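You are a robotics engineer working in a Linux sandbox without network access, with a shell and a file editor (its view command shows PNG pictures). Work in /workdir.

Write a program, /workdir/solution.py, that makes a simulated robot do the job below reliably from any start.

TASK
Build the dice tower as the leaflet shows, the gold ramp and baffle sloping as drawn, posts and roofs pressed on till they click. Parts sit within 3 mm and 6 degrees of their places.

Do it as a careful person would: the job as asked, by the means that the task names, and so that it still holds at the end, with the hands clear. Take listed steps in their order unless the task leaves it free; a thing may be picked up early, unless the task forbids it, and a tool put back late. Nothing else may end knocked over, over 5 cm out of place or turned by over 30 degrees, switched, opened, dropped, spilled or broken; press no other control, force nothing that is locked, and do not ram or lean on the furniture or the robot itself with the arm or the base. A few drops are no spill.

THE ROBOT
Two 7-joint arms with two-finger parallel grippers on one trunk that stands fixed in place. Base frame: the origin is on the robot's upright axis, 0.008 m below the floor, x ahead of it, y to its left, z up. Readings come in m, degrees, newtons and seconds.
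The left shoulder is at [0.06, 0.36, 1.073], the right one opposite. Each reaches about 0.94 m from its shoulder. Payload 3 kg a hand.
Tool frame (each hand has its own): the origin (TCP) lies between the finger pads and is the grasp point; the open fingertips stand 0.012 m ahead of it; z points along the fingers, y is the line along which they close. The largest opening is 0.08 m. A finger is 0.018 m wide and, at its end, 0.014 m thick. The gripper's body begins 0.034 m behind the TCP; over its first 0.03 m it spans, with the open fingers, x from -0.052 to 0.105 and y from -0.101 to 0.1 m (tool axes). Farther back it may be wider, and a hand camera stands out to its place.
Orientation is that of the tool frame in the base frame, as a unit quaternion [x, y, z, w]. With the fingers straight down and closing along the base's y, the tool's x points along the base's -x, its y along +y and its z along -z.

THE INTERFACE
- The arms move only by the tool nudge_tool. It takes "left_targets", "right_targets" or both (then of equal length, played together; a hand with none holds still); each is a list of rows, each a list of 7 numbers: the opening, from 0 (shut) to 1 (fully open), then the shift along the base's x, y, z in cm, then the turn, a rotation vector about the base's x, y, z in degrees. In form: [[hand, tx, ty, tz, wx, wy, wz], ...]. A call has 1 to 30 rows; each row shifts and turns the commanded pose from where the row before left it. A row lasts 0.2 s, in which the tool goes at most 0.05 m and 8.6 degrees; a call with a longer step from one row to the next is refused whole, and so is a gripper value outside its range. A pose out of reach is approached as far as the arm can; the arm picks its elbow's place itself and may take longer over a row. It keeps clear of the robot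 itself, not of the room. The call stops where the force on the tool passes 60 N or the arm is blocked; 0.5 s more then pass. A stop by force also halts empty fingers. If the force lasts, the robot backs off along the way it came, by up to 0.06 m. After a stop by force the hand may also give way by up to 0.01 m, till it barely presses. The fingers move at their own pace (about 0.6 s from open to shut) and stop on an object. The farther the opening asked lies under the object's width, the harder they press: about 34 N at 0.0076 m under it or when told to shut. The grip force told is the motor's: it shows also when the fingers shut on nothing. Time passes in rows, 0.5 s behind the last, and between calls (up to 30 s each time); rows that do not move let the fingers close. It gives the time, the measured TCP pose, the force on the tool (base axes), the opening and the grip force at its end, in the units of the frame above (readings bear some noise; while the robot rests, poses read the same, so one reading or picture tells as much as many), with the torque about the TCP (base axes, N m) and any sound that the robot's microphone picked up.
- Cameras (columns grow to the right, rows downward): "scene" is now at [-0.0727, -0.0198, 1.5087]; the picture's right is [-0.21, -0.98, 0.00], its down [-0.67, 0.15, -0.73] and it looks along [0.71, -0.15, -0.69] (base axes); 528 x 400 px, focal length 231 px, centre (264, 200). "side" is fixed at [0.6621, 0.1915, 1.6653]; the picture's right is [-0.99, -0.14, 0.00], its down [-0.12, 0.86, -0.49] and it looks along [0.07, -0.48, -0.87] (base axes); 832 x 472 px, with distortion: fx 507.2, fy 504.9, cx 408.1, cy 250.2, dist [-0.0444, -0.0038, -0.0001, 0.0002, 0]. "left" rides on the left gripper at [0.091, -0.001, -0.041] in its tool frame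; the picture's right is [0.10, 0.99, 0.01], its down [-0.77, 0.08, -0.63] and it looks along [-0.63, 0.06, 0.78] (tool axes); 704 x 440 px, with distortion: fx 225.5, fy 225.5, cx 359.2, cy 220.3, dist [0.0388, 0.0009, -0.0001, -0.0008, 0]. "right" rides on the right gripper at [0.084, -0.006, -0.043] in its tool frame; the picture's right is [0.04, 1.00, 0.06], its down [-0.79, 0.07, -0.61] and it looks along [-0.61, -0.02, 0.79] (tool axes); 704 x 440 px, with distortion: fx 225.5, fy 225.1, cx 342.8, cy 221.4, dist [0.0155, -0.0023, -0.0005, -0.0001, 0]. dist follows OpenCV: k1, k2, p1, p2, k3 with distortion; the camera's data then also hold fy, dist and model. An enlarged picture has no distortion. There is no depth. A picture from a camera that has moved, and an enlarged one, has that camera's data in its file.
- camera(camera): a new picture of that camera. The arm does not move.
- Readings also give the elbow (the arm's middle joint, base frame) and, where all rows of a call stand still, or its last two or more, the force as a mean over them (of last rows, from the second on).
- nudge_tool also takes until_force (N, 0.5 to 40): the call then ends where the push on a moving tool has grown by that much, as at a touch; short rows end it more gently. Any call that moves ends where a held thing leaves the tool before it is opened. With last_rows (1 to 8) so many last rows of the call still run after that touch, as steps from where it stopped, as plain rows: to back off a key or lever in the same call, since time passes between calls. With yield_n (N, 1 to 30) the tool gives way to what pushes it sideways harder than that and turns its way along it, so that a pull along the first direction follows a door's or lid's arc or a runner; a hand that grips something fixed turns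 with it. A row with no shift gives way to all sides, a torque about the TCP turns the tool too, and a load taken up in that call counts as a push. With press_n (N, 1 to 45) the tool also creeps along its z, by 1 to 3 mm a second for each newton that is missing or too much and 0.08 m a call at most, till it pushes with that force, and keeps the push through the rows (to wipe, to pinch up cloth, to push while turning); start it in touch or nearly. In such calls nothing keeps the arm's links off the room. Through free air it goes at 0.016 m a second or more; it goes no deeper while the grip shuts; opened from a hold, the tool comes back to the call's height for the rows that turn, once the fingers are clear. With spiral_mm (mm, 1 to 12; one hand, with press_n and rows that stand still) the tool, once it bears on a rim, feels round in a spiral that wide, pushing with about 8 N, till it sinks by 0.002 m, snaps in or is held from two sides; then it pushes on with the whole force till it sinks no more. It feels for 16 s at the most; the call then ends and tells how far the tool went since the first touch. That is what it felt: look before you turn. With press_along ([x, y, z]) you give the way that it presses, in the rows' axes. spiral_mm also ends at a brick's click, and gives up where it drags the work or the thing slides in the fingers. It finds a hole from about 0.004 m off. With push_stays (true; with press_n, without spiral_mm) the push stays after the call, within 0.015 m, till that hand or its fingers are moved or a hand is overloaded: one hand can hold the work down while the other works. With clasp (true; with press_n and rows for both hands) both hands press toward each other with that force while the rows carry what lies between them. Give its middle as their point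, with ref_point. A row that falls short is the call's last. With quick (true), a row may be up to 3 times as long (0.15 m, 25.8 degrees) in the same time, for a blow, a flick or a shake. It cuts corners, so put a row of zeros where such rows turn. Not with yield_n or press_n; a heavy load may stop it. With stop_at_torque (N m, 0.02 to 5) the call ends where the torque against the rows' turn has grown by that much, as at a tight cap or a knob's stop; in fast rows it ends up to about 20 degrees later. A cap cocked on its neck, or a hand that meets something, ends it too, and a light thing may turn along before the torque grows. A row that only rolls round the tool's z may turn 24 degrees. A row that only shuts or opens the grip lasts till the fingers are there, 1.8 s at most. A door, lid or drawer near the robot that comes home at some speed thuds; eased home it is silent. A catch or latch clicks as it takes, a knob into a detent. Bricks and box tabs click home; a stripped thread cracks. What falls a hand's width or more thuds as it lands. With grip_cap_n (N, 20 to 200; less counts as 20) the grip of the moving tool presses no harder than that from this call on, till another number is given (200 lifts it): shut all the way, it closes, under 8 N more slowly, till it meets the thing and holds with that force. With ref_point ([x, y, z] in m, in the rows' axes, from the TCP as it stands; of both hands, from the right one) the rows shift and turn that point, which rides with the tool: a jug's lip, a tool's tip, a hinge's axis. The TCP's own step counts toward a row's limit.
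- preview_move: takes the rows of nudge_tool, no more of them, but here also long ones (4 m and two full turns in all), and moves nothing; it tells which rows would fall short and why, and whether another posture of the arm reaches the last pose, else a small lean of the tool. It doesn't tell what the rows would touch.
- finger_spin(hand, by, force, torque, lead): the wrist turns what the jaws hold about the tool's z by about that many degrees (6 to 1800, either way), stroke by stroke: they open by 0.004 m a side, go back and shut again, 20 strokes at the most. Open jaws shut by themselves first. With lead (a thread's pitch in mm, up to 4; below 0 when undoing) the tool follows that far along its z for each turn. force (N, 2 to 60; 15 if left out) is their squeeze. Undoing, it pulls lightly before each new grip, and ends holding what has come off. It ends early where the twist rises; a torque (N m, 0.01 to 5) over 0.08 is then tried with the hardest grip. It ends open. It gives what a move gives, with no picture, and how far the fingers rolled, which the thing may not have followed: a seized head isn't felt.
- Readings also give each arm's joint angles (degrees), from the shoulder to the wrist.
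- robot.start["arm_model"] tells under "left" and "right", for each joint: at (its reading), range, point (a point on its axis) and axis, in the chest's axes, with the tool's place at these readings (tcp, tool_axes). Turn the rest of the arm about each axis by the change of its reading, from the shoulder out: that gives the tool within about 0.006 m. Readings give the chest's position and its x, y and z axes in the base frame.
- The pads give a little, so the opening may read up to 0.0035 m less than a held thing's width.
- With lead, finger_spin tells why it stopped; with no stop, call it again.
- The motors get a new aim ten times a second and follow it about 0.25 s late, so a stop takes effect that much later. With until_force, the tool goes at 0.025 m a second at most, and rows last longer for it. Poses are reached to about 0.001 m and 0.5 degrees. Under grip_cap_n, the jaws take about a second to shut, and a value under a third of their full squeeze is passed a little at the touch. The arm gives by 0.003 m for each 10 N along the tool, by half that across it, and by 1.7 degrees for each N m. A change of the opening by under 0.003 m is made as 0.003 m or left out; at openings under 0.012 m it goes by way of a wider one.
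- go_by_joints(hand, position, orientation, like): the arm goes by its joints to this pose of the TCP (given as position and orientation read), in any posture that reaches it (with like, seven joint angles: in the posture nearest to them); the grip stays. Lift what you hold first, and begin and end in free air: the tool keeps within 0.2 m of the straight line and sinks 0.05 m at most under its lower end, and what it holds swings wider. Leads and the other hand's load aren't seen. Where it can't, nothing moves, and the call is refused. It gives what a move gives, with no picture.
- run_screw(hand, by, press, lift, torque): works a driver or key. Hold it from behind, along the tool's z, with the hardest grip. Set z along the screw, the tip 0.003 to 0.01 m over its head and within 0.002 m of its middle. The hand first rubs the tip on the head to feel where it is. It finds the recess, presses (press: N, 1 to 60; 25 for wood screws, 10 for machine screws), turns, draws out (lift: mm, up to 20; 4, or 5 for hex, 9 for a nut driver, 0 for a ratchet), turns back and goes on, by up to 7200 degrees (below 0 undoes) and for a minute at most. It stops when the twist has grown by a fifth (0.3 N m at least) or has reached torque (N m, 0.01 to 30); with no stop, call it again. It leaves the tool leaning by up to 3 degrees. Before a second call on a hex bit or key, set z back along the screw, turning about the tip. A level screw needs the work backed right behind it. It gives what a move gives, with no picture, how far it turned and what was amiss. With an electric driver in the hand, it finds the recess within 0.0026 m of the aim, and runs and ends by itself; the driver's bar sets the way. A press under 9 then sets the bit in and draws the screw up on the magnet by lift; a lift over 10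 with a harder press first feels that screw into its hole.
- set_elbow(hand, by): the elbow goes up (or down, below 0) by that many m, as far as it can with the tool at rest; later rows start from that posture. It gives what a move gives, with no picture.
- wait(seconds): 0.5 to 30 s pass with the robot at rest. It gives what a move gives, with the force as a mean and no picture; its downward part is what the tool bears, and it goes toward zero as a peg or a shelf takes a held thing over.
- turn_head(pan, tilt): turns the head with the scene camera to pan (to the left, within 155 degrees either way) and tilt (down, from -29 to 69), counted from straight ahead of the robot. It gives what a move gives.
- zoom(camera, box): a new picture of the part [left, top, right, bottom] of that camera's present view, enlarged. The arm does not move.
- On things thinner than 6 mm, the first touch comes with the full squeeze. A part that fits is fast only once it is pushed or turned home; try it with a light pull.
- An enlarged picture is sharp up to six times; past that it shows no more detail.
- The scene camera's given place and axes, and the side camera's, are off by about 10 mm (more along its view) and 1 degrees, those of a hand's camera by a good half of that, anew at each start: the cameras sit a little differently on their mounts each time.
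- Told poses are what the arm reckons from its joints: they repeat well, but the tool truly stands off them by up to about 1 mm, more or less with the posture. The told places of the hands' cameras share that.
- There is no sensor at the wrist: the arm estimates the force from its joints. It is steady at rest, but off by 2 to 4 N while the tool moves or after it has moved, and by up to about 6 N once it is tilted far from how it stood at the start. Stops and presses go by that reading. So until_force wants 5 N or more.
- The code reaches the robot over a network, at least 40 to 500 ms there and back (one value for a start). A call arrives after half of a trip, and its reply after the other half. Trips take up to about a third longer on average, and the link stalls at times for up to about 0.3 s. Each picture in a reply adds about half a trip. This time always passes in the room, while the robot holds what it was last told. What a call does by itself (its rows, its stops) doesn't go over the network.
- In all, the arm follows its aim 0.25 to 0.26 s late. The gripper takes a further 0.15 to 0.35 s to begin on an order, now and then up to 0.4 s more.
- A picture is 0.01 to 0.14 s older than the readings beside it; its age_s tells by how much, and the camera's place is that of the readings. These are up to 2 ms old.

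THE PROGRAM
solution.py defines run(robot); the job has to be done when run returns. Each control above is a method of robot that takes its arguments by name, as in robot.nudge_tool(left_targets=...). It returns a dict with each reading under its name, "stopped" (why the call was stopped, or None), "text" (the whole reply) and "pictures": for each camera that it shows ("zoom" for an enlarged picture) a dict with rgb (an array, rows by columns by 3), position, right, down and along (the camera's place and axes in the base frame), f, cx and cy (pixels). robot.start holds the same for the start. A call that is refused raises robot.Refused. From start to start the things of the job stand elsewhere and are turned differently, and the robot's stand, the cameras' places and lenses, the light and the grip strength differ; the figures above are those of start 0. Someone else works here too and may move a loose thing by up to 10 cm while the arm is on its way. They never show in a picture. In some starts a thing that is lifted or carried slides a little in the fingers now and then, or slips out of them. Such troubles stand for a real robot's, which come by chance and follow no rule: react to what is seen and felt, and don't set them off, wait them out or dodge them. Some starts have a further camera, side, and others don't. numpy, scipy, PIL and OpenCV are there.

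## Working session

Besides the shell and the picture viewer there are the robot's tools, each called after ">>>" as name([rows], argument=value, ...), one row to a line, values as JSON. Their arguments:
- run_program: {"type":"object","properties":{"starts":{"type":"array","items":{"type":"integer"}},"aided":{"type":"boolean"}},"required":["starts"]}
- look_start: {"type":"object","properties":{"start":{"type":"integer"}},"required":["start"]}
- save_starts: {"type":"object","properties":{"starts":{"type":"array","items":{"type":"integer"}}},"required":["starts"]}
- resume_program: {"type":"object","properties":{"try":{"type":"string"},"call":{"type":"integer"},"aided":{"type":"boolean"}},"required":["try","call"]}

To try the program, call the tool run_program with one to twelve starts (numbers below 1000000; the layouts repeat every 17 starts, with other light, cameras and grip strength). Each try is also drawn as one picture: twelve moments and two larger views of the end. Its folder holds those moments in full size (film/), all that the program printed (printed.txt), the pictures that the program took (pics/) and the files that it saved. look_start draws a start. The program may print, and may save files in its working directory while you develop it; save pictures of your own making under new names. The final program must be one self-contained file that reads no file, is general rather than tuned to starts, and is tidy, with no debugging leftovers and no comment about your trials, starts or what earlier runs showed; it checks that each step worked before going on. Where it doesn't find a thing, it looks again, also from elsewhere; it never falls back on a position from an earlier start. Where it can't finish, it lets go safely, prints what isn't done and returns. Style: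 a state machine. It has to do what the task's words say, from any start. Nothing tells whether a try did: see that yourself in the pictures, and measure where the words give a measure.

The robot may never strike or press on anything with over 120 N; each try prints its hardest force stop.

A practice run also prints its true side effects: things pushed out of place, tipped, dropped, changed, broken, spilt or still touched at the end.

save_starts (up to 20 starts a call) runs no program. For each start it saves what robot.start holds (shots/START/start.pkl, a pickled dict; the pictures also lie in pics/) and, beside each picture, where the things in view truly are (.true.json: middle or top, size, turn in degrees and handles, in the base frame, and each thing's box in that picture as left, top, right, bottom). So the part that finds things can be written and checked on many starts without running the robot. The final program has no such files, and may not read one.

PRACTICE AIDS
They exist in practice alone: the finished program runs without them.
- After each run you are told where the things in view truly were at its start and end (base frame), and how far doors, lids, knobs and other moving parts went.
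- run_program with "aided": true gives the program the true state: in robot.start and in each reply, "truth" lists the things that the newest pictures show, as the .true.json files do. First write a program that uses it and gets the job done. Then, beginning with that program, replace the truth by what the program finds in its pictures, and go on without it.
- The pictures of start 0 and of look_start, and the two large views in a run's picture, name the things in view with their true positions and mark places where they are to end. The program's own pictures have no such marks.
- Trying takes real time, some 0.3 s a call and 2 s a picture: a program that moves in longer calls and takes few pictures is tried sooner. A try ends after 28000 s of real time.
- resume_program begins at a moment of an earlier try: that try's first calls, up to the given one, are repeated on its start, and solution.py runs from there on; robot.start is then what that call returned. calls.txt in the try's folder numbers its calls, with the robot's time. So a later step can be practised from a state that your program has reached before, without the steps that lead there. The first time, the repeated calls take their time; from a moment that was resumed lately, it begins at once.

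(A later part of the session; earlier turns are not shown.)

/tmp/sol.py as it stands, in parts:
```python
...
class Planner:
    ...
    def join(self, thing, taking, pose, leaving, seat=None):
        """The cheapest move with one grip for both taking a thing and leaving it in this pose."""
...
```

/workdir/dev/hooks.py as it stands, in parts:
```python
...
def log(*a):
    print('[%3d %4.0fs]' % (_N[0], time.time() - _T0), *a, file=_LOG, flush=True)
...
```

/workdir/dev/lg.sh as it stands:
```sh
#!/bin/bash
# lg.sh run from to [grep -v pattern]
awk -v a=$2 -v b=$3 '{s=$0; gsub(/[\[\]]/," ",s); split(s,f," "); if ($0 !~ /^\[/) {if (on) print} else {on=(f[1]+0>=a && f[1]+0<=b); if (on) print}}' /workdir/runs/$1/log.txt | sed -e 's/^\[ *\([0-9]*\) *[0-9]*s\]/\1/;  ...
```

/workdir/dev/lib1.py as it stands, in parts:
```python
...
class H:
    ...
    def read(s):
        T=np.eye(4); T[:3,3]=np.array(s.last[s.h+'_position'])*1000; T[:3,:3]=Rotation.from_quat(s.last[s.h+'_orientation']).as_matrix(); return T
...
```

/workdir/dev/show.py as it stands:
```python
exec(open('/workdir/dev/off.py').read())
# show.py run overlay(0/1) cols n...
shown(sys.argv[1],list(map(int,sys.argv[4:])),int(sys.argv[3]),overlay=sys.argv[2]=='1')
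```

```bash
cd /workdir && grep -n "TAKE" runs/016_start1/log.txt | cut -c1-120; dev/lg.sh 016_start1 150 290 '^[0-9]* !' | head -50; grep -E "calibrated|court " runs/016_start1/log.txt
```

```text
48:[ 89  934s] TAKE ramp by left width 49 lean -16 cost 2.8 [ 0.  0. -3.]
59:[114  973s] TAKE post by left width 18 lean +0 cost 0.0 [-37. -37. -10.]
72:[134 1015s] TAKE post by left width 18 lean +0 cost 0.0 [ 37. -37. -10.]
85:[169 1069s] TAKE post by left width 18 lean +5 cost 0.3 [-37.  37. -10.]
150 in hand [0.42 -0.34 0.47 0.04 0.12 0.03] [0.9, 0.89, 0.88, 0.89] w 17.5 T [-0.4 -1.1 -0.6] yaw -0.2 tilt 0/0.2
151 sight courtyard [-0.08 -0.31 0.34 -0.05] [0.8 0.8 0.25] T [-0. -3.1 0.7] yaw 0.5 tilt 0/0.0
154 aim: hand [0.81 -0.12 0.38 0.04 0.07 0.16] tower [0.28 0.93 0.06 -0.11 0.1 -0.1] [0.85, 0.7] T [0.4 -1.2 -0.4] yaw 0.2 tilt 0/0.3
164 steered 10 [0.58 0.14 -0.47] [0.35 -0.02 -0.03]
165 {'uf': 8} STOP at [0.69 0.05 0.73 0.34 -0.07 -0.03] F [-0.4 0. -0.2] w 17.5 
166 {'uf': 18} STOP at [0.87 0.37 -0.58 0.01 -0.21 -0.03] F [0.8 0.2 0.5] w 17.5 CLICK
169 TAKE post by left width 18 lean +5 cost 0.3 [-37. 37. -10.]
171 sight post [0.7 1.3 -0.12 -0.11] [0.87 0.86 0.82] T [0.4 0.2 0.4] yaw -0.4 tilt 0/0.0
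173 sight post [0.75 0.14 -0.43 0.03] [0.9 0.9 0.7] T [1.2 0.4 -0.] yaw -0.3 tilt 0/0.0
176 grasped width 17.6/17.6 [0.12 0. -0.14 0. 0.16 0.] [0.5 -0.2 -0.1]
177 FIT 
179 in hand [0.04 -0.19 0.18 0.11 0.07 -0.06] [0.65, 0.68, 0.7, 0.71] w 17.0 T [-0.1 -1.6 13.8] yaw 0.5 tilt 0/0.0
180 sight courtyard [0.8 -0.12 0.04 0.06] [0.75 0.75 0.37] T [0. -2.3 0.7] yaw 0.6 tilt 0/0.0
183 aim: hand [0.19 -0.29 0.12 0.13 0.24 -0.05] tower [-1.04 0.47 -0.36 -0.04 -0.2 0.1] [0.7, 0.78] T [-0.3 -0.7 13.3] yaw 0.5 tilt 0/0.3
193 steered 10 [0.26 -0.95 1.76] [-0.25 -0.05 -0.08]
194 {'uf': 8} STOP at [1.82 0.38 14.05 -0.07 -0.33 -0.09] F [-1.2 0. 1.9] w 17.0 CLICK
197 aim: hand [0.42 -0.14 -0.12 0.1 0.46 0.01] tower [-1.48 -0.78 1.83 -0.05 -0.01 -0.02] [0.68, 0.61] T [-0.2 -1.2 13.5] yaw 0.5 tilt 1/0.5
207 steered 10 [-0.3 -0.32 0.09] [-0.14 -0. 0.15]
208 {'uf': 8} STOP at [0.12 -0.29 12.29 0.07 -0.06 0.07] F [1.8 1.2 -1.3] w 17.0 CLICK
211 aim: hand [0.61 -0.12 -0.44 0.24 0.65 0.09] tower [-1.27 -0.03 1.46 -0.1 -0.04 0.06] [0.67, 0.77] T [0.5 -0.2 13.7] yaw 0.6 tilt 1/0.7
216 steered 5 [0.06 -0.12 0.55] [-0.08 -0.07 -0.27]
217 {'uf': 8} STOP at [0.17 0.1 12.65 0.06 0.07 -0.18] F [-0.1 -1. -2.8] w 17.0 CLICK
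220 aim: hand [0.54 -0.31 -0.54 0.45 0.67 0.11] tower [-1.1 -0.3 1.36 0.01 -0.08 0.43] [0.67, 0.81] T [-0.4 -0.9 13.8] yaw -0.1 tilt 0/0.4
230 steered 10 [0.23 -0.44 0.96] [-0.12 -0.13 -0.]
231 {'uf': 8} STOP at [0.38 0.89 13.26 0.11 -0.13 -0.09] F [1.1 -1.9 0.5] w 17.0 CLICK
234 aim: hand [0.62 -0.33 -0.74 0.67 0.74 0.17] tower [-1.58 -0.4 0.41 -0.03 0.03 0.2] [0.68, 0.53] T [-0.2 -0.7 13.8] yaw -0.2 tilt 1/0.6
244 steered 10 [1.02 -0.57 1.69] [-0.15 -0.45 0.08]
245 {'uf': 8} STOP at [-1.01 0.71 13.89 0.52 -0.13 -0.08] F [3.5 -1.6 0.] w 17.2 CLICK
248 aim: hand [0.84 -0.26 -0.79 0.94 0.78 0.2] tower [-1.5 -1.59 0.38 -0.02 -0.01 -0.61] [0.68, 0.38] T [-0.3 0.3 14.2] yaw 0.1 tilt 1/1.0
258 steered 10 [0.8 -0.81 1.76] [-0.17 -0.3 -0.13]
259 {'uf': 8} STOP at [0.04 0.11 13.96 0.11 -0.2 -0.14] F [0.6 -0.5 1.] w 17.2 CLICK
262 aim: hand [1.03 -0.23 -0.91 1.05 0.88 0.3] tower [0.87 -0.63 1.37 -0.08 -0.19 0.06] [0.68, 0.73] T [-0. 0.4 13.7] yaw 0.3 tilt 0/0.4
272 steered 10 [0.03 -0.11 0.76] [-0. -0.11 -0.01]
273 {'uf': 8} STOP at [0.66 0.03 13.05 0.11 -0.02 -0.01] F [0.6 -2.4 -2.] w 17.2 CLICK
276 aim: hand [1.11 0.05 -0.93 1.13 0.84 0.36] tower [-0.86 -1.12 1.2 -0.02 -0.03 0.63] [0.67, 0.61] T [0.2 0.6 13.5] yaw -0.4 tilt 0/0.5
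286 steered 10 [0.08 0.04 0.85] [0.1 0.06 -0.09]
287 {'uf': 8} STOP at [-0.02 1.49 13.15 -0.04 0.11 -0.09] F [2.3 2.5 -0.5] w 17.2 CLICK
290 aim: hand [1.23 -0.01 -0.8 1.19 0.82 0.41] tower [-0.25 -1.7 1. -0.08 -0.16 0.5] [0.68, 0.71] T [-0.3 0.6 13.8] yaw -0.3 tilt 0/0.5
[  9   13s] calibrated left [-4.95 -0.07 -9.51] [ 0.22  0.17 -0.62] [0.99 0.98 1.01] f 198.1
[ 18   33s] calibrated right [ 4.63 -2.24 -9.37] [ 0.11 -0.3  -0.12] [1.   0.97 1.03] f 273.9
[ 21   53s] court at [822.9 -42.8 757.9] yaw -0.1 tilt 0.0 [0.3  0.19]
[ 29   81s] court True [828.1 -41.9 750.6] yaw -0.2 tilt 0.0 scale 0.9798 level 734.97 [ 4.76 -2.   -9.48] [ 0.26 -0.36 -0.1 ] [0.93 0.9  0.87 0.91 0.85 0.81 0.79]
```

```bash
cd /workdir && cat > /tmp/ih.py <<'E'
import re,glob,sys,numpy as np
for d in sorted(glob.glob('/workdir/runs/%s*'%sys.argv[1]),key=lambda s:int(s.split('start')[1])):
    L=open(d+'/log.txt').read()
    for blk in re.split(r'\] TAKE ',L)[1:]:
        head=blk.split('\n')[0].split(' cost')[0]
        s=re.findall(r'sight .*?vs truth \[([^\]]*)\]',blk.split('grasped')[0])
        m=re.search(r'\[ *(\d+) +\d+s\] +in hand \[([^\]]*)\] (\[[^\]]*\]) w ([\d.]+) vs truth \[([^\]]*)\] yaw (\S+) tilt (\S+)',blk)
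        g=re.search(r'grasped width ([\d.]+)',blk)
        if not m: continue
        h=np.array(m[2].split(),float); t=np.array(m[5].split(),float); t0=np.array(s[-1].split(),float) if s else np.zeros(3)
        if np.linalg.norm(t-t0)>2.2 or abs(h).max()>1.2: print(d.split('_')[-1],m[1],head,h.round(1),m[3],'w',g[1],m[4],'T0',t0,'T',t,m[6],m[7])
E
python3 /tmp/ih.py 016 | sed 's/  */ /g'; python3 /tmp/ih.py 015 | sed 's/  */ /g'; grep -h "left the tool" runs/01[56]*/log.txt | cut -c1-250; grep -l "left the tool" runs/01[56]*/log.txt
```

```text
start1 179 post by left width 18 lean +5 [ 0. -0.2 0.2 0.1 0.1 -0.1] [0.65, 0.68, 0.7, 0.71] w 17.6 17.0 T0 [ 1.2 0.4 -0. ] T [-0.1 -1.6 13.8] 0.5 0/0.0
start3 554 window wall by left width 61 lean +25 [-0.4 0.1 0.3 -0. -0.9 0.1] [0.79, 0.77, 0.79, 0.92] w 60.7 60.7 T0 [-2.8 -0.4 0.9] T [0.1 2.1 1. ] -0.9 0/0.9
start7 631 window wall by right width 4 lean +0 [-4. -0.1 5.7 0.1 -8.3 -0.3] [0.8, 0.88, 0.88, 0.88] w 2.4 2.4 T0 [-0.4 -1.2 -0. ] T [ 3.3 5.5 -5.5] 0.6 0/8.2
start8 114 ramp by left width 48 lean -32 [ 1.3 -0.1 0.4 -0.1 -0.4 -0.1] [1.0, 0.99, 1.0, 0.5] w 47.0 47.0 T0 [ 0.1 -0.1 0.3] T [0.2 0.4 0.4] 0.1 0/0.2
start8 259 gate wall by right width 4 lean +0 [ 0.3 0.3 0.8 -0.1 0.2 -0.1] [0.82, 0.87, 0.89, 0.89] w 2.7 2.4 T0 [-0.6 -0.6 -0.1] T [ 0. -0.3 5.3] 0.5 0/0.1
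start10 344 baffle by left width 45 lean -10 [ 0.1 0. -1.3 0.1 0.2 -0.1] [0.93, 0.64, 0.94, 0.96] w 44.4 44.4 T0 [-0.2 0.2 -0.1] T [ 0.2 -0.3 0.3] -0.4 0/0.2
start10 435 window wall by left width 4 lean +0 [-3.8 -0.1 4.1 -0. 2.8 -0.2] [0.64, 0.73, 0.72, 0.73] w 2.6 2.6 T0 [-0.1 0.3 0.7] T [-0.3 -2. -2.5] 0.3 0/2.9
start10 497 window wall by right width 62 lean +15 [ 1.2 -0.1 0.2 -0.1 -2.8 0.2] [0.74, 0.83, 0.84, 0.83] w 60.8 60.8 T0 [-2. -1.3 0.2] T [ 0.8 -1.7 -0.1] -0.0 1/2.8
start11 576 window wall by left width 63 lean +15 [-0.1 -0.1 0.2 0.1 -2.6 -0.1] [0.61, 0.79, 0.79, 0.77] w 61.6 61.6 T0 [-1.4 -0.2 1.6] T [-0.8 1. 1.7] -0.2 0/2.6
start13 312 plain wall by left width 62 lean +15 [ 2.3 -0.1 0. 0. -2.4 -0. ] [0.68, 0.76, 0.76, 0.77] w 61.1 61.1 T0 [-1. -0.3 1.2] T [-0.6 0.1 1.4] -0.1 1/2.2
start13 445 window wall by left width 4 lean +0 [ 1.6 -0. 1.4 -0.2 13.2 -0.1] [0.79, 0.87, 0.88, 0.86] w 3.1 3.1 T0 [-0.4 -1.3 1.2] T [0. 7. 0.4] -0.4 1/13.1
start14 440 window wall by left width 63 lean +15 [-0.2 0.1 -0.1 -0.1 -1.8 0.1] [0.76, 0.86, 0.86, 0.86] w 62.5 62.5 T0 [-2.3 0.2 0.4] T [ 0.5 1.2 -0.1] 0.8 0/2.1
start16 249 gate wall by right width 4 lean +0 [-0.6 -0.1 0.4 -0. 0.3 0.2] [0.81, 0.84, 0.85, 0.86] w 3.0 2.7 T0 [ 0.3 -0.4 1. ] T [0.7 0.2 5.5] -0.1 0/0.3
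start0 362 plain wall by right width 64 lean -15 [-2. 0.2 1.1 -0.2 -4.5 -0.1] [0.71, 0.71, 0.68, 0.82] w 63.8 63.8 T0 [0.4 1.4 0.2] T [ 0.4 4.6 -1.6] 0.7 0/4.4
start5 103 ramp by left width 48 lean -8 [-0.8 0.3 -1. 0. -1.6 0.4] [0.98, 0.98, 0.97, 0.98] w 47.0 47.0 T0 [ 0.5 -0.3 0.6] T [ 0. -0.1 1.1] -0.6 0/1.4
start6 282 gate wall by left width 65 lean +20 [-1.2 0. -0.9 -0.2 1.1 0.3] [0.74, 0.76, 0.74, 0.77] w 64.5 64.5 T0 [-0.2 0.4 0.7] T [-0.2 0.6 0.7] -0.3 0/0.7
start6 469 window wall by right width 4 lean +0 [ 0.1 -0. 0.8 -0.1 2.6 0. ] [0.89, 0.87, 0.89, 0.81] w 2.9 2.9 T0 [-0.3 -0. 0.5] T [-0.2 -0.3 -0.8] -0.4 0/2.5
start6 506 window wall by right width 4 lean +10 [ 0.8 -0.2 -1.7 -0.1 -0.1 -0.4] [0.77, 0.57, 0.7, 0.7] w 2.9 2.9 T0 [0.2 0.4 0.8] T [-0.4 -0.5 1.3] 0.1 1/0.5
start9 324 plain wall by right width 66 lean -30 [-2.2 -0.1 1.2 0.1 1.5 -0. ] [0.96, 0.98, 0.9, 0.96] w 65.1 65.1 T0 [-0.5 -0.5 1.2] T [-0.3 -0.8 -0.5] -0.6 0/1.5
start9 350 plain wall by left width 66 lean -45 [ 2.2 0.2 -0.2 -0.3 -2. 0.1] [0.9, 0.85, 0.92, 0.9] w 65.1 65.1 T0 [-0.6 0.2 1.2] T [-0.4 -0.3 3.2] -0.2 0/1.7
start9 445 window wall by right width 4 lean +0 [-0.1 0.2 0.6 -0.4 1.2 -0. ] [0.87, 0.87, 0.9, 0.86] w 3.0 3.0 T0 [ 0.4 -0.2 1.2] T [-0.3 -0.9 0.3] -0.4 0/1.3
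start9 477 window wall by right width 4 lean +10 [ 0.4 0.1 1.2 -0.1 0.2 -0. ] [0.81, 0.83, 0.86, 0.87] w 3.0 3.0 T0 [ 0.2 -0.7 1.6] T [ 0.1 -0.5 0.6] -0.4 0/0.4
start9 509 window wall by right width 66 lean +15 [-1.3 -0.3 1.4 0. 1.3 0.1] [0.95, 0.96, 0.96, 0.87] w 65.1 65.1 T0 [-1.2 -0.4 1.2] T [ 0.8 -0.9 0.5] -0.0 0/1.2
[133  264s]    ! stops so far: 1 | stopped in row 4 (right hand): the held thing left the tool; the commanded pose is now the measured one
[130  764s]    ! stopped in row 4 (left hand): the held thing left the tool; the commanded pose is now the measured one
[281  947s]    ! stopped in row 5 (left hand): the held thing left the tool; the commanded pose is now the measured one
runs/015_start5/log.txt
runs/016_start2/log.txt
runs/016_start8/log.txt
```

```bash
cd /workdir && for s in 2 12 15; do echo == $s; n=$(grep -n "CHOOSE_SITE" runs/016_start$s/log.txt | cut -d: -f1); tail -n +$n runs/016_start$s/log.txt | grep '^\[' | sed 's/  */ /g' | cut -c1-190 | tail -22; done; grep -n "force" runs/016_start10/log.txt | grep -v until_force | grep -vi "grown\|changed" | cut -c1-260 | head
```

```text
== 2
[ 97 504s] CHOOSE_SITE 
[ 97 696s] SLIDE 
[ 99 714s] sight courtyard [-0.17 0.04 0.21 0.04] [0.93 0.93 0.65] vs truth [ 0.5 -0.4 0.6] yaw -0.1 tilt 0/0.0
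[101 717s] sight courtyard [ 0.34 0.03 0.08 -0.01] [0.89 0.89 0.61] vs truth [ 0.8 -0.2 0.6] yaw -0.1 tilt 0/0.0
[107 723s] grasped width 5.7/5.7 [-0.16 0. -0. -0. 0.17 0. ] [-0.6 -0.3 1.8]
[114 745s] sight courtyard [-0.14 0.02 0.21 0. ] [0.87 0.87 0.53] vs truth [0.7 0.1 0.6] yaw 0.1 tilt 0/0.0
[114 745s] TAKE ramp by left width 48 lean +0 cost 0.0 [ 0. 0. -3.]
[117 751s] sight ramp [-1.32 -0.41 0.4 0.14] [1. 1. 1.] vs truth [0.7 0.1 0. ] yaw -0.2 tilt 0/0.0
[119 754s] sight ramp [-0.08 -0.1 0.41 0. ] [0.88 0.88 0.64] vs truth [ 0.7 -0. 0.4] yaw -0.2 tilt 0/0.0
[128 761s] grasped width 47.6/47.7 [-0.19 0. -0.15 0. -0.01 0. ] [-0.2 0.4 -0.3]
[129 762s] FIT 
[130 764s] ! stopped in row 4 (left hand): the held thing left the tool; the commanded pose is now the measured one
[130 764s] carry_over TROUBLE the ramp is not where it was shares [0.88 0.88 0.64]
[130 764s] Traceback (most recent call last):
== 12
[ 73 911s] CHOOSE_SITE 
[ 73 958s] SLIDE 
[ 75 973s] sight courtyard [ 0.42 -0.22 0.15 0.04] [0.9 0.9 0.63] vs truth [ 0.1 -1.5 0.4] yaw 0.3 tilt 0/0.0
[ 77 975s] sight courtyard [-0.48 0.48 0.21 -0.01] [0.87 0.84 0.54] vs truth [-0.5 -1.1 0.6] yaw 0.3 tilt 0/0.0
[ 81 979s] grasped width 5.9/5.7 [-0.09 0. 0.17 -0. 0.34 0. ] [-2.4 0.6 1.2]
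[ 84 998s] ! stopped in row 10 (right hand): the force on the tool changed by as much as was asked; 
[ 88 1002s] sight courtyard [ 5.15 -0.5 0.16 -0.19] [0.88 0.59 0.49] vs truth [ 0.4 -1.8 0.4] yaw -0.3 tilt 0/0.0
[ 88 1003s] DRAG 
[ 92 1011s] sight ramp [-0.29 2.3 0.42 0.34] [1. 1. 0.58] vs truth [ 1. 0.4 -0.3] yaw 0.3 tilt 0/0.0
[ 94 1014s] sight ramp [-0.83 0.27 0.42 0.04] [0.95 0.95 0.95] vs truth [0.1 0.5 0.1] yaw 0.3 tilt 0/0.0
[104 1020s] ! stopped in row 5 (left hand): the force on the tool changed by as much as was asked; 
[106 1025s] SHORT [-1.4 1.8 -6.2]
[107 1026s] sight TROUBLE the ramp is not where it was shares [0.13 0.11 0.09]
[107 1026s] Traceback (most recent call last):
== 15
[ 66 340s] CHOOSE_SITE 
[ 66 594s] TAKE roof by right width 24 lean +0 cost 0.3 aside
[ 68 608s] sight roof [-0.32 -0.2 -0.03 0.14] [0.89 0.89 0.88] 
[ 70 612s] sight roof [ 0.28 0.29 0.07 -3.36] [0.98 0.95 0.95] 
[ 75 617s] grasped width 22.6/24.0 [ 0.25 -0. -0.16 -0. -0.04 -0. ] [-0.6 -1.6 -0.5]
[ 76 618s] SET_DOWN 
[ 78 623s] in hand [ 1.26 -0.04 3.57 -0.02 -0.65 -0. ] [0.25, 1.0, 1.0, 1.0] w 22.6 
[ 80 631s] ! stopped in row 7 (right hand): the force on the tool changed by as much as was asked; 
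[ 83 634s] SLIDE 
[ 85 639s] sight courtyard [ 0.18 0.09 0.3 -0.02] [0.91 0.91 0.62] vs truth [0.4 0.4 1.4] yaw 0.3 tilt 0/0.0
[ 87 642s] sight courtyard [ 0.17 0.17 -0.03 -0.02] [0.87 0.87 0.49] vs truth [0.7 0.5 1.3] yaw 0.2 tilt 0/0.0
[100 651s] grasped width 5.9/5.9 [-0.17 0. -0.36 0. 0.08 0. ] [-0.1 -1.6 0.7]
[107 674s] sight courtyard [ 0.15 -0.11 0.11 -0. ] [0.83 0.83 0.49] vs truth [-0.2 -0.1 1.2] yaw 0.2 tilt 0/0.0
[107 677s] TAKE ramp by left width 49 lean -32 cost 8.8 aside
[111 686s] sight ramp [0.13 1.06 0.19 0.11] [1. 1. 1.] vs truth [-0.2 0.6 0.1] yaw -0.4 tilt 0/0.0
[113 688s] sight TROUBLE the ramp is not where it was shares [0.03 0. 0. ]
[113 688s] grasp TROUBLE the ramp is not where it was shares [0.03 0. 0. ]
[113 688s] Traceback (most recent call last):
221:[533 1246s]    ! stopped in row 1 (right hand): the force on the tool passed its limit at 60 N (the readings are from after the stop); the commanded pose is now the measured one
```

```bash
cd /workdir && dev/lg.sh 016_start10 520 545; dev/lg.sh 016_start10 575 625 '^[0-9]* !'; python3 dev/show.py 016_start15 1 2 111 113; ls runs/016_start15 runs/016_start15/film
```

```text
521 aim: hand [0.2 -0.11 -0.02 -0.12 0.02 -0.16] tower [0.25 -0.35 0.04 0.03 -0.03 0.02] [0.79, 0.77] T [0.9 -0.4 -0.2] yaw 0.5 tilt 0/0.2
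531 steered 10 [-0.09 -0.06 -0.13] [-0.22 0.08 0.01]
532 ! row 11
532 {'uf': 8} STOP at [-0.46 -0.27 -0.18 0.01 -0.03 0.09] F [-1.9 -0.6 1.] w 4.5 
533 ! stopped in row 1 (right hand): the force on the tool passed its limit at 60 N (the readings are from after the stop); the commanded pose is now the measured one
535 TAKE roof by right width 23 lean +0 cost 0.0 [-35. 35. 103.]
537 sight roof [-0.07 -0.8 -0.01 4.52] [0.88 0.86 0.86] 
539 sight roof [0.2 0.34 0.23 -4.67] [0.98 0.98 0.96] 
542 grasped width 21.2/22.9 [-0.42 -0. 0.17 -0. -0.04 -0.] [-0.4 -0.1 1.7]
543 FIT 
545 in hand [1.18 -0.33 -0.58 -0.06 -0.82 0.01] [0.72, 0.78, 0.81, 0.74] w 21.2 
575 in hand [2.8 0.24 -1.73 0.08 -7.21 0.] [0.66, 0.75, 0.76, 0.76] w 21.5 
576 sight courtyard [0.02 -0.37 -0.25 -0.3] [0.66 0.66 0.31] T [0.2 -1.6 0.7] yaw -0.0 tilt 0/0.0
579 aim: hand [2.74 0.14 -1.45 0.09 -7.28 -0.] tower [0.1 -0.2 -0.45 0.16 -0.07 0.13] [0.65, 0.72] 
580 steered 1 [-0.21 -0.07 -0.1] [0.05 -0. -0.26]
581 {'uf': 8} STOP at [0.19 0.04 4.3 0.15 0.04 -0.26] F [-2.1 -2.1 0.5] w 21.5 
584 aim: hand [2.66 0.24 -1.44 0.16 -7.29 0.01] tower [0.07 0.26 -0.43 0.09 -0.08 0.11] [0.69, 0.7] 
585 steered 1 [-0.08 0.01 0.26] [0.19 0.01 -0.25]
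586 {'uf': 8} STOP at [0.09 -0.3 4.26 0.19 -0.01 -0.25] F [-1.2 -1.1 1.6] w 21.5 
589 aim: hand [2.7 0.21 -1.43 0.19 -7.28 0.01] tower [-0.19 -0.14 -0.18 0.1 -0.05 0.1] [0.66, 0.7] 
590 steered 1 [-0.15 0.18 0.] [0.17 -0.01 0.17]
591 {'uf': 8} STOP at [0.26 0.12 4.01 0.02 0.02 0.17] F [-1.9 -0.6 2.1] w 21.5 
592 {'uf': 18} STOP at [0.46 0.09 3.91 0.02 0.02 0.17] F [-2. -0.7 3.9] w 21.5 
593 {'uf': 28} STOP at [0.48 0.2 3.79 0.37 -0.45 0.03] F [-2.2 -1.9 4.8] w 21.5 
594 {'uf': 40} STOP at [0.51 0.25 3.8 0.22 -0.14 0.08] F [-3. -3. 5.2] w 21.5 
595 {'uf': 40} STOP at [0.74 0.29 3.7 0.11 -0.19 0.09] F [-4.2 -4.3 6.8] w 21.5 
598 TAKE roof by right width 23 lean +0 cost 0.0 [35. -35. 103.]
600 sight roof [0.1 -0.64 -0.02 1.03] [0.88 0.87 0.84] 
602 sight roof [-0.08 -0.33 -0.05 -4.17] [0.97 0.94 0.92] 
607 grasped width 21.0/22.9 [0.03 -0. -0.75 0. 0. -0.] [-0.7 -0.9 1.2]
608 FIT 
610 in hand [0.21 -0.25 -1.22 -0.03 -0.16 0.] [0.58, 0.58, 0.68, 0.57] w 21.0 
611 sight courtyard [-0.54 0.66 -0.08 0.18] [0.7 0.69 0.68] T [0.7 -1. 0.6] yaw 0.2 tilt 0/0.0
614 aim: hand [0.26 -0.1 -1.07 -0.04 -0.14 0.] tower [-0.17 -0.26 -0.01 0.01 -0.04 -0.01] [0.98, 0.75] 
624 steered 10 [-0.08 -0.29 0.15] [0. 0.02 -0.04]
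625 {'uf': 8} STOP at [0.11 0.03 1.75 0.02 0. -0.04] F [-1.3 0.2 2.] w 21.0 
runs/016_start15:
calls.txt
film
film.png
log.txt
pics
printed.txt
solution.py
states.pkl
table.pkl
trace.pkl
views.pkl

runs/016_start15/film:
00_0s.png
01_18s.png
02_35s.png
03_47s.png
04_68s.png
05_97s.png
06_118s.png
07_143s.png
08_195s.png
09_221s.png
10_261s.png
11_300s.png
```

View /tmp/v.png

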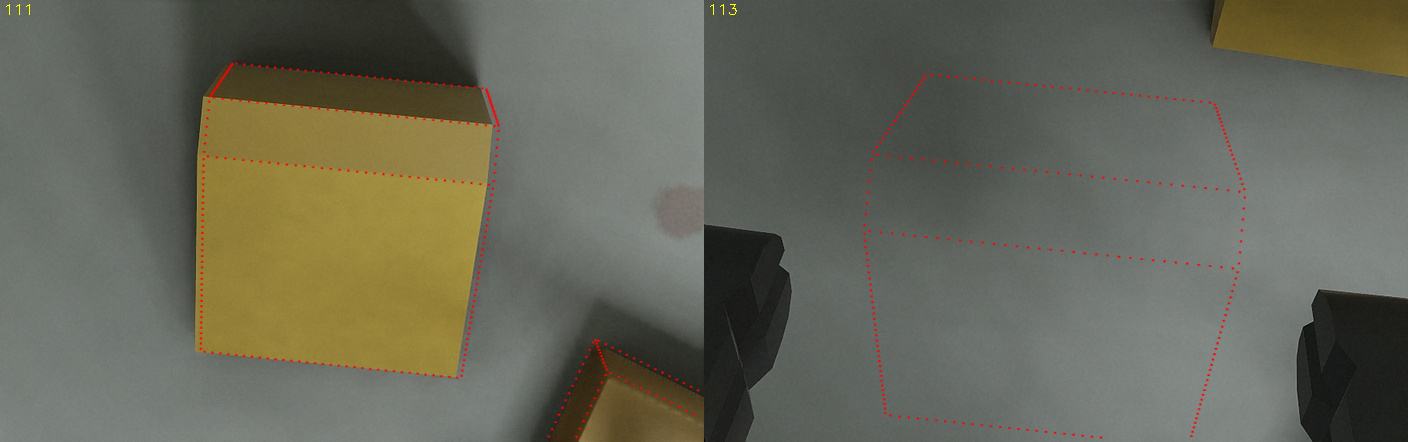

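```bash
cd /workdir && python3 - <<'E'
import pickle,numpy as np
np.set_printoptions(suppress=True,precision=2,linewidth=200)
T=pickle.load(open('runs/016_start10/trace.pkl','rb'))
for n in range(521,537):
    name,side,k,r=T[n]
    rows=np.array(k.get(side+'_targets',[[0]*7]))
    print(n,name[:5],side,len(rows),rows[0,0].round(2),(rows[:,1:].sum(0)*[10,10,10,1,1,1]),'->',np.array(r[side+'_position'])*1000,r[side+'_contact_force'],r[side+'_width'],r['clock'],r[side+'_joint angles'] if n>530 else '',(r['stopped'] or '')[:30])
E
sed -n '533,536p' runs/016_start10/calls.txt | cut -c1-300
```

```text
533 880.8 s nudge_tool
534 882.5 s nudge_tool
535 883.5 s nudge_tool
536 888.1 s nudge_toolTraceback (most recent call last):
  File "<stdin>", line 7, in <module>
KeyError: 'right_position'
```

```bash
cd /workdir && cat > dev/tr.py <<'E'
import pickle,numpy as np,sys
np.set_printoptions(suppress=True,precision=1,linewidth=200)
T=pickle.load(open('/workdir/runs/%s/trace.pkl'%sys.argv[1],'rb'))
for n in range(int(sys.argv[2]),int(sys.argv[3])+1):
    name,side,k,r=T[n]
    if side+'_position' not in r: continue
    rows=np.array(k.get(side+'_targets',[[0]*7]))
    print(' '.join(' '.join(map(str,(n,side[0],len(rows),rows[0,0].round(2),(rows[:,1:].sum(0)*[10,10,10,1,1,1]),'->',np.array(r[side+'_position'])*1000,r[side+'_contact_force'],round(r[side+'_width']*1000,1),r['clock'],r[side+'_joint angles'] if len(sys.argv)>4 else '',(r['stopped'] or '')[-20:]))).split()))
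E
python3 dev/tr.py 016_start10 519 536 j
```

```text
519 r 3 0.0 [ -0.6 1.9 -17.5 -0.1 -0. -0.1] -> [574.4 -38.2 890.9] [-1.4, -0.9, 1.4] 4.5 868.3 [33.9, 23.5, -1.9, 114.9, 1.3, 41.6, -66.1]
522 r 2 0.0 [ 0.1 0.6 -5.6 -0.1 -0.1 -0.1] -> [574.5 -37. 885.3] [-0.9, -0.5, 1.1] 4.5 869.9 [33.9, 24.2, -1.9, 114.8, 1.3, 41.0, -66.1]
523 r 1 0.0 [-0. -0.4 -0. -0.1 -0.1 -0. ] -> [574.4 -37.1 885.2] [-0.8, -0.4, 1.1] 4.5 870.7 [33.9, 24.2, -1.9, 114.8, 1.3, 41.0, -66.1]
524 r 1 0.0 [ 0.1 -0.4 0. -0.1 -0.1 -0. ] -> [574.3 -38.2 885. ] [-1.2, -0.1, 0.9] 4.5 871.5 [33.8, 24.1, -1.9, 114.9, 1.3, 40.9, -66.2]
525 r 1 0.0 [ 0.1 0.4 0.2 -0.1 -0.1 -0. ] -> [574.3 -38.1 885. ] [-1.2, -0.2, 0.9] 4.5 872.2 [33.8, 24.1, -1.9, 114.9, 1.3, 40.9, -66.2]
526 r 1 0.0 [ 0.1 0.3 0.2 -0.1 -0.1 -0. ] -> [574.2 -37.1 885. ] [-0.9, -1.2, 1.1] 4.5 873.0 [34.4, 24.1, -2.2, 114.9, 0.5, 40.7, -65.3]
527 r 1 0.0 [ 0.2 -0.3 0.1 0.2 0.3 -0. ] -> [575. -37.6 885.2] [-1.8, -0.6, 0.1] 4.5 873.8 [33.8, 24.2, -1.8, 114.7, 1.3, 41.1, -66.2]
528 r 1 0.0 [-0.4 -0. 0. -0.1 -0.1 -0. ] -> [574.6 -37.4 885.6] [-1.9, -0.6, 0.2] 4.5 874.5 [33.8, 24.1, -1.8, 114.8, 1.3, 41.1, -66.1]
529 r 1 0.0 [-0.1 -0.2 -0.2 -0.1 -0.1 -0. ] -> [574.7 -37.4 885.5] [-1.9, -0.6, 0.2] 4.5 875.3 [33.8, 24.1, -1.8, 114.8, 1.3, 41.1, -66.1]
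530 r 1 0.0 [-0.2 -0.2 -0.2 -0.1 -0.1 -0. ] -> [573.2 -37.4 885.5] [-1.2, -0.2, 0.0] 4.5 876.1 [34.1, 23.9, -2.0, 115.3, 1.1, 40.4, -65.4]
531 r 1 0.0 [ 0.9 -0.1 -0.2 -0.1 0.2 0.2] -> [574.4 -37.6 885.2] [-1.6, 0.2, 0.2] 4.5 876.8 [34.0, 24.2, -2.0, 114.7, 0.9, 41.2, -65.6]
532 r 11 0.0 [ 0. 0. -21.1 0. 0. 0. ] -> [574.8 -38.1 869.5] [-1.9, -0.6, 1.0] 4.5 879.8 [33.6, 25.9, -1.6, 114.9, 1.1, 39.1, -66.0] long as the tool got
533 r 3 0.19 [0. 0. 0. 0. 0. 0.] -> [574.4 -37.8 870. ] [-0.9, -1.2, 0.5] 15.5 880.8 [33.6, 25.8, -1.6, 115.0, 1.1, 39.1, -65.9] now the measured one
534 r 3 0.19 [ 0. 0. 12. -0. 0. -0.] -> [574.6 -37.9 882.3] [-0.2, -1.3, 0.7] 15.5 882.5 [33.5, 24.4, -1.5, 114.9, 1.0, 40.5, -65.9]
535 r 2 0.19 [ 0. 0. 19.3 -0. 0. -0. ] -> [574.5 -37.8 901.9] [-1.3, -0.5, 0.6] 15.5 883.5 [33.4, 22.4, -1.4, 114.8, 0.8, 42.7, -65.8]
536 r 11 0.4 [ 196.7 -134.9 3.6 -0.1 0.2 -36.9] -> [ 771.5 -172.7 905.7] [-1.7, -0.2, -0.1] 31.5 888.1 [21.3, 44.1, -9.0, 77.9, 7.4, 58.7, -49.4]
```

```bash
cd /workdir && python3 dev/tr.py 016_start8 277 282; python3 dev/tr.py 016_start2 126 131; ls runs/016_start8/pics | head -3; python3 -c "
from PIL import Image
import glob
for r in ('016_start8','015_start5'):
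    im=Image.open('runs/%s/film.png'%r); print(im.size, Image.open(sorted(glob.glob('runs/%s/film/*'%r))[-1]).size)
a=Image.open('runs/016_start8/film.png'); b=Image.open('runs/015_start5/film.png')
w,h=a.size; o=Image.new('RGB',(w,2*int(h*.4))); o.paste(a.crop((0,h-int(h*.4),w,h)),(0,0)); w,h2=b.size; o.paste(b.crop((0,h2-int(h*.4),w,h2)),(0,int(h*.4))); o.save('/tmp/v.png')"
```

```text
277 l 5 0.19 [ 0.4 0.5 -14.8 -0. 0. -0. ] -> [708.2 53.4 784.9] [1.3, 0.9, 1.5] 15.3 518.1
278 l 1 0.19 [-0.2 -0.5 -0.4 0. -0. -0. ] -> [708.1 53. 783.9] [1.3, 0.9, 1.0] 15.3 518.8
279 l 3 0.0 [0. 0. 0. 0. 0. 0.] -> [708. 53.1 784. ] [1.1, 1.1, 1.5] 2.7 520.4
280 l 5 0.0 [ 0. 0. 20. 0. 0. -0.] -> [707.5 52.8 804.4] [1.0, 0.5, 1.4] 2.7 522.0
281 l 15 0.0 [-144. -81.1 131.8 0. 0.5 1.5] -> [707.7 52.4 924.9] [1.8, -0.4, 0.3] 0.0 523.5 now the measured one
126 l 1 0.71 [ 0.6 0.2 0.2 -0.1 -0. 0.1] -> [768.7 440.7 757.5] [-0.6, 0.7, -0.7] 57.0 330.9
127 l 1 0.71 [-0.5 -0.3 -0.1 -0.1 -0. 0.1] -> [767.9 440.2 757.3] [-0.4, -0.1, -0.1] 57.0 332.1
128 l 3 0.0 [0. 0. 0. 0. 0. 0.] -> [767.9 439.9 757.2] [-0.2, 0.4, -0.3] 47.6 334.5
129 l 5 0.0 [ 0. 0. 20. 0. 0. 0.] -> [767.4 440. 777.4] [0.0, -0.2, -1.2] 47.6 336.4
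130 l 25 0.0 [-152.5 -402.5 133.4 0.2 -0.1 -83. ] -> [767.7 439.9 865.9] [-0.6, -0.1, -1.4] 0.0 338.1 now the measured one
000_left.json
000_left.png
000_right.json
(1280, 1000) (640, 400)
(1280, 1000) (640, 400)Traceback (most recent call last):
  File "/workdir/dev/tr.py", line 5, in <module>
    name,side,k,r=T[n]
                  ~^^^
KeyError: 282
Traceback (most recent call last):
  File "/workdir/dev/tr.py", line 5, in <module>
    name,side,k,r=T[n]
                  ~^^^
KeyError: 131
```

View /tmp/v.png

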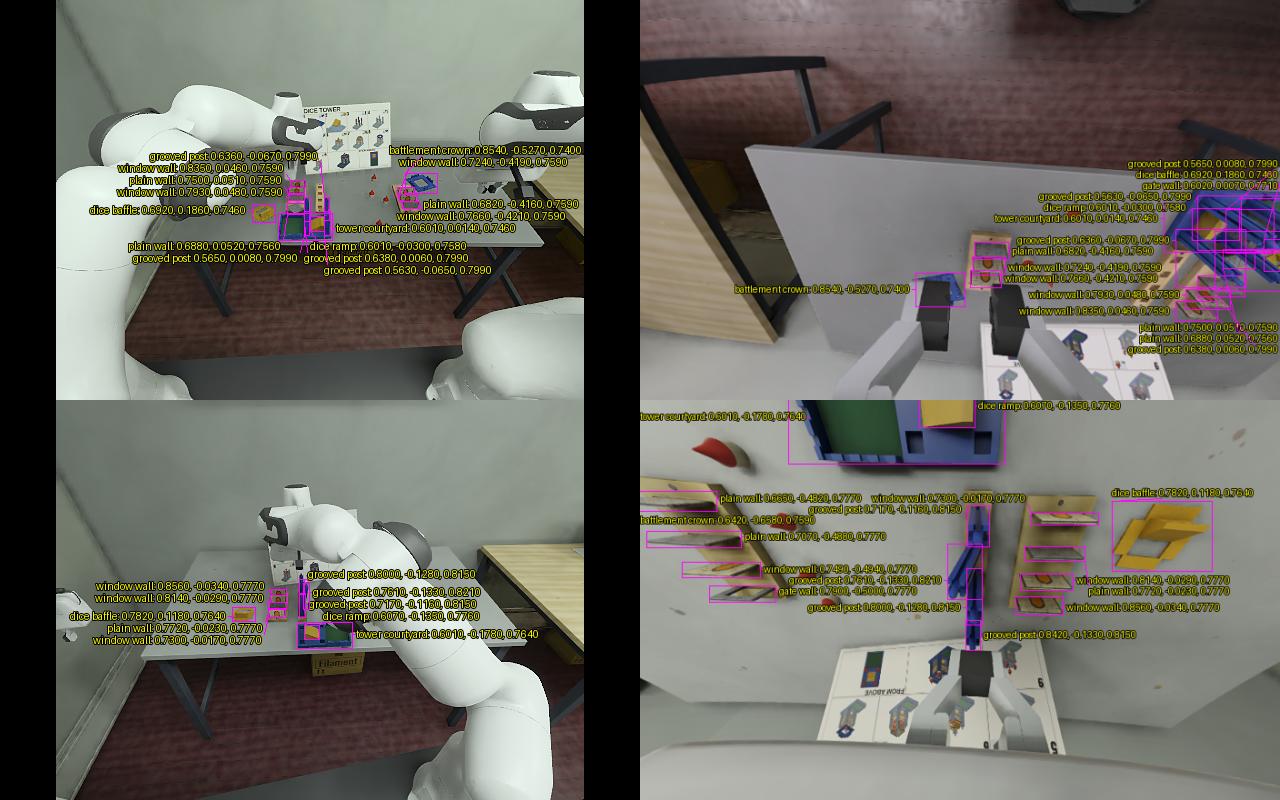

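```bash
cd /workdir && cat > dev/miss.py <<'E'
import re,glob,sys,numpy as np
np.set_printoptions(suppress=True,precision=1,linewidth=200)
# miss.py prefix regex maxtries : the tries of parts that missed at first
for d in sorted(glob.glob('/workdir/runs/%s*'%sys.argv[1]),key=lambda s:int(s.split('start')[1])):
    L=open(d+'/log.txt').read()
    for blk in re.split(r'\] TAKE ',L)[1:]:
        head=blk.split('\n')[0]
        if not re.search(sys.argv[2],head): continue
        tr=re.findall(r"\[ *(\d+) +\d+s\] +aim: hand \[([^\]]*)\] tower \[([^\]]*)\] (\[[^\]]*\])(?: vs truth \[([^\]]*)\] yaw (\S+))?.*?until_force': 8\} \w+ at \[([^\]]*)\]",blk,re.S)
        if len(tr)<2 and len(sys.argv)<5: continue
        c=re.search(r'sight courtyard.*?vs truth (.*) tilt',blk)
        print(d.split('_')[-1],re.sub(r' cost \S+','',head),len(tr),'court',c and c[1])
        f=lambda s:np.array(s.split(),float)
        for t in tr[:int(sys.argv[3])]+tr[int(sys.argv[3]):][-1:]: print(' ',' '.join(' '.join(map(str,(t[0],'h',f(t[1]),'tw',f(t[2])[[0,1,2,5]],'T',f(t[4]),t[5],'at',f(t[6])[[0,1,2,5]]))).split()))
E
python3 dev/miss.py 016 'wall|ramp' 2
```

```text
start3 window wall by right width 4 lean +0 [35. -0. 50.] 5 court [-0.3 -0.4  1.2] yaw 0.1
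  404 h [ 0.6 -0.2 -0.1 0.1 0. 0.2] tw [ 0.2 -0.1 0.1 -0. ] T [-0.5 -1. 0.8] -0.1 at [-0.6 0.1 46.6 -0.2]
  418 h [ 0.7 -0.3 -0. 0.3 -0.1 0.2] tw [ 0.3 0.1 0. -0.1] T [-0.7 -0.9 1. ] -0.5 at [ 0.1 -0. 46.6 -0.1]
  451 h [ 0.7 0.1 0.1 0.2 -0.2 0.3] tw [ 0.1 0. -0.1 -0.1] T [-0.9 0. 0.7] -0.1 at [-0.6 -0.2 0.2 0. ]
start3 window wall by right width 4 lean +0 [ 0. 35. 50.] 7 court [-0.4 -0.2  1.3] yaw 0.1
  477 h [-0. -0.6 0.3 -0.3 0.1 0.3] tw [ 0.2 -0.1 0.1 0. ] T [ 0.1 -0.5 1.6] -0.1 at [ 0.2 -0.2 46.9 0.3]
  485 h [ 0.1 -0.1 0.4 -0.6 0. 0.5] tw [ 0. -0.3 -0. 0. ] T [ 0.2 -1.5 1.2] -0.2 at [ 0.7 -0. 46.7 -0.2]
  537 h [ 0.5 -0.6 0.5 -0.6 0. 0.5] tw [ 0.3 -0.1 -0. 0. ] T [-0.2 -2. 0.8] -0.6 at [ 0.4 -1.2 0.8 -0.1]
start7 ramp by right width 46 lean -16 [ 0.  0. -3.] 9 court [ 0.4 -1.2  1.7] yaw -0.2
  90 h [0.4 0.2 0.5 0. 0.1 0. ] tw [-0.2 -0.2 -0.5 0.1] T [ 0.2 -1.6 1.8] -0.0 at [ 0.1 0.3 2.8 -0. ]
  98 h [ 0.5 0.2 0.6 0.1 0.2 -0. ] tw [-0.2 0. -0.7 0.1] T [ 1. -1.2 1.9] -0.1 at [ 0.3 -0.1 2.7 0.1]
  178 h [0.5 0. 0.3 0.1 0.8 0.1] tw [ 1.4 0.5 -0.6 0.2] T [ 0.6 -2.1 1.9] -0.2 at [ 0.3 1.9 1.9 -0.1]
start7 plain wall by right width 4 lean +0 [ -0. -35.   0.] 3 court [ 0.4 -1.6  2.1] yaw -0.2
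  348 h [-0.3 0. -0.1 -0. -0.4 -0.2] tw [-0.3 0.1 0.1 -0. ] T [-0. -0.8 0.5] -0.1 at [ 0.1 0. 95.1 -0.2]
  362 h [-0.2 0.2 0. 0. -0.4 -0.1] tw [-0.3 0.1 0.4 0.1] T [ 0.2 -1. 0.3] 0.4 at [ 0.3 -0.7 95.6 0. ]
  369 h [-0.3 0.1 -0.1 0. -0.4 -0.3] tw [-0.3 -0.2 0.2 0.1] T [-0.5 -0.8 0.2] 0.1 at [ 0.3 -0.1 19.3 0. ]
start7 plain wall by right width 4 lean +0 [ 0. 35.  0.] 5 court [ 0.4 -0.9  2.1] yaw -0.0
  399 h [ 0.2 0.1 1.1 -0.1 -0.5 -0.1] tw [ 0.2 -0.2 0.2 -0.1] T [-0.5 -0.8 0.6] -0.5 at [ 0.5 -0.5 96.2 0.1]
  412 h [ 0.5 0.2 1.2 -0. -0.5 -0.1] tw [ 0.3 -0.2 0.4 -0.3] T [-0.5 -1.5 0.5] -0.0 at [-0. -0.4 96.2 -0.2]
  447 h [ 0.7 0.4 1.2 -0.1 -0.7 -0.2] tw [ 1. -1.6 0.1 -0.9] T [-0.7 -0.3 1. ] -0.2 at [-0.1 0.8 16.9 -0.2]
start7 window wall by right width 4 lean +0 [ -0. -35.  50.] 6 court [ 0.9 -1.2  2.1] yaw 0.1
  554 h [ 0.3 -0.2 0. 0.1 0. 0.4] tw [-0. 0.2 -0.1 -0. ] T [-0.4 -0.7 0.2] -0.3 at [ 0.4 0.1 45.6 -0. ]
  566 h [ 0.3 0.3 -0.1 -0.1 0.1 0.5] tw [-0. -0. -0. 0.] T [-0.9 -0.6 0.3] -1.0 at [ 0.4 0.2 46. 0.2]
  605 h [ 0.4 -0.1 -0.1 -0. -0.2 0.3] tw [-0.4 -0.8 0.1 0.5] T [-0.6 -1.4 0.7] -0.9 at [ 0.1 0.3 -0.2 0.1]
start7 window wall by right width 4 lean +0 [35. -0. 50.] 13 court [ 0.3 -1.4  1.9] yaw -0.3
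  635 h [-3.8 -0. 5.7 0.1 -8.2 -0.2] tw [-0.1 -0.2 0. 0. ] T [ 3.4 4.1 -6.5] 0.4 at [-0.6 0. 49.9 -0.3]
  643 h [-3.6 -0. 5.7 0. -8.1 -0.1] tw [ 0. -0.1 0.2 0. ] T [ 2.9 4. -6.7] -0.2 at [ 0.1 -0.4 49.9 -0.2]
  768 h [-2.7 -0.3 5.9 0.1 -7.6 -0.2] tw [-0.2 0. 0.2 0.1] T [ 2.7 3.4 -6.8] -0.3 at [-1.8 0.4 49.8 0. ]
start10 window wall by right width 4 lean +0 [ -0. -35.  50.] 4 court [ 0.3 -0.7  1.2] yaw 0.1
  380 h [ 0.3 -0.2 0.1 0.1 0.2 -0.2] tw [-0.3 0.1 -0.3 0.1] T [-0.1 -1.8 -0. ] 0.1 at [ 0.1 -0.1 45.3 -0. ]
  389 h [ 0.2 -0.1 0.1 -0.1 0.2 -0.1] tw [-0.2 0.3 -0.4 0. ] T [ 0.9 -1.9 -0.7] 0.4 at [ 0.3 0.2 46.1 0.1]
  409 h [ 0.2 0.2 0.1 -0.1 0.1 -0. ] tw [-0.3 0. -0.4 -0. ] T [ 0.1 -1.1 -0. ] 0.2 at [ 0.4 -0.1 -0.5 0.1]
start11 plain wall by left width 4 lean +0 [36. -0.  0.] 11 court [ 0.1 -1.2  0.7] yaw -0.6
  287 h [ 0.1 0.4 0.6 0.2 -0.6 0. ] tw [-0.1 -0.2 -0. -0. ] T [-1.5 -0.8 0.6] 0.0 at [ 0.4 -0.4 96.9 0.1]
  301 h [-0.3 -0. 0.5 0.2 -0.7 0.3] tw [-0.3 0.2 0.4 -0. ] T [-1. -0.7 0.5] 0.1 at [ 0.2 -1. 97.9 -0.1]
  399 h [-1. -0.2 1.5 0.1 -1.1 0.3] tw [-0.7 1.8 0.5 -0.7] T [-2.2 -1. -1.1] -0.7 at [-0.4 -2.3 18.8 0. ]
start13 window wall by left width 4 lean +0 [ 0. 36. 51.] 13 court [-0.2 -0.   1.8] yaw -0.3
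  449 h [ 1.5 -0.3 1.3 -0.3 13.2 -0.2] tw [-0.1 -0.1 -0.2 -0.1] T [-0.7 6.3 -1.8] -0.3 at [ 0.3 -0.2 53. -0.3]
  463 h [ 1.4 -0.5 1.3 -0.2 13.2 -0.1] tw [-0.3 -0.1 -0.3 -0.1] T [-0.6 6.2 -1.8] -0.3 at [ 0.4 -0.2 53.3 0.1]
  577 h [ 1.7 -0.6 1.2 -0.5 13.3 -0.1] tw [-0.2 -0. 0. -0.1] T [-0.6 6.4 -2.3] 0.4 at [ 1. -1.5 52.8 -0.2]
start16 plain wall by right width 4 lean +0 [ -0. -35.   0.] 2 court [1.5 0.3 1.6] yaw 0.1
  276 h [ 0.2 -0.2 -0.7 0. -0.2 0.1] tw [ 0. 0.1 -0.2 0. ] T [ 1.2 -0.5 0.2] -0.2 at [ 0.4 -0.2 95.1 -0. ]
  290 h [ 0. 0.2 -0.8 -0.5 -0.2 -0.1] tw [-0. 0.1 -0.1 0. ] T [ 1. -0. -0.9] -0.8 at [ 0. -0.1 18.4 -0.1]
start16 plain wall by right width 61 lean +0 [ 0. 35.  0.] 2 court [1.3 0.6 1.7] yaw 0.1
  317 h [-0.3 -0.3 -0.5 -0.2 -0.6 0.1] tw [ 0.1 0. -0.1 -0.1] T [ 0.6 -0.8 0.1] -0.4 at [-0.3 -0. 95.4 -0.1]
  325 h [ 0.5 -0.3 -0.6 -0.2 -0.6 0.1] tw [ 0.1 0.1 -0.2 -0. ] T [ 0.2 -0.1 0.9] -0.1 at [-0.1 0.2 79. -0.3]
start16 window wall by right width 4 lean +0 [35. -0. 50.] 2 court [1.5 0.2 1.6] yaw 0.0
  395 h [ 0. -0.1 -0.1 -0.5 -0.2 0.6] tw [ 0.2 0. -0.1 0. ] T [ 1. -0.2 1.1] -1.2 at [ 0.6 -0.4 46.5 0.1]
  403 h [ 0.1 -0.3 -0. -0.5 -0.3 0.6] tw [ 0.1 0. 0.3 -0.1] T [ 0.8 -0.1 0.9] -0.9 at [-0.1 -0. 3.6 -0.1]
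start16 window wall by right width 4 lean +10 [ -0. -35.  50.] 13 court [1.6 0.2 1.6] yaw 0.1
  465 h [ 0.6 0.1 -0.5 0. -0.3 0.1] tw [-0. 0. 0.1 -0.1] T [ 0.6 -1.1 0.5] -0.9 at [-0.3 -0. 46.2 0.1]
  476 h [ 0.8 -0.1 -0.6 0.1 -0.3 0.1] tw [-0.1 0.1 0.1 -0. ] T [ 0.6 -1.3 0.9] -0.9 at [-0.5 0.2 46.1 0.1]
  591 h [ 2.9 -0.1 -1. -0. 0.2 0.4] tw [ 0.9 -2.3 0.1 -0.7] T [ 0.4 -3.7 1.2] -0.9 at [-1.3 1.6 58.4 -0.1]
```

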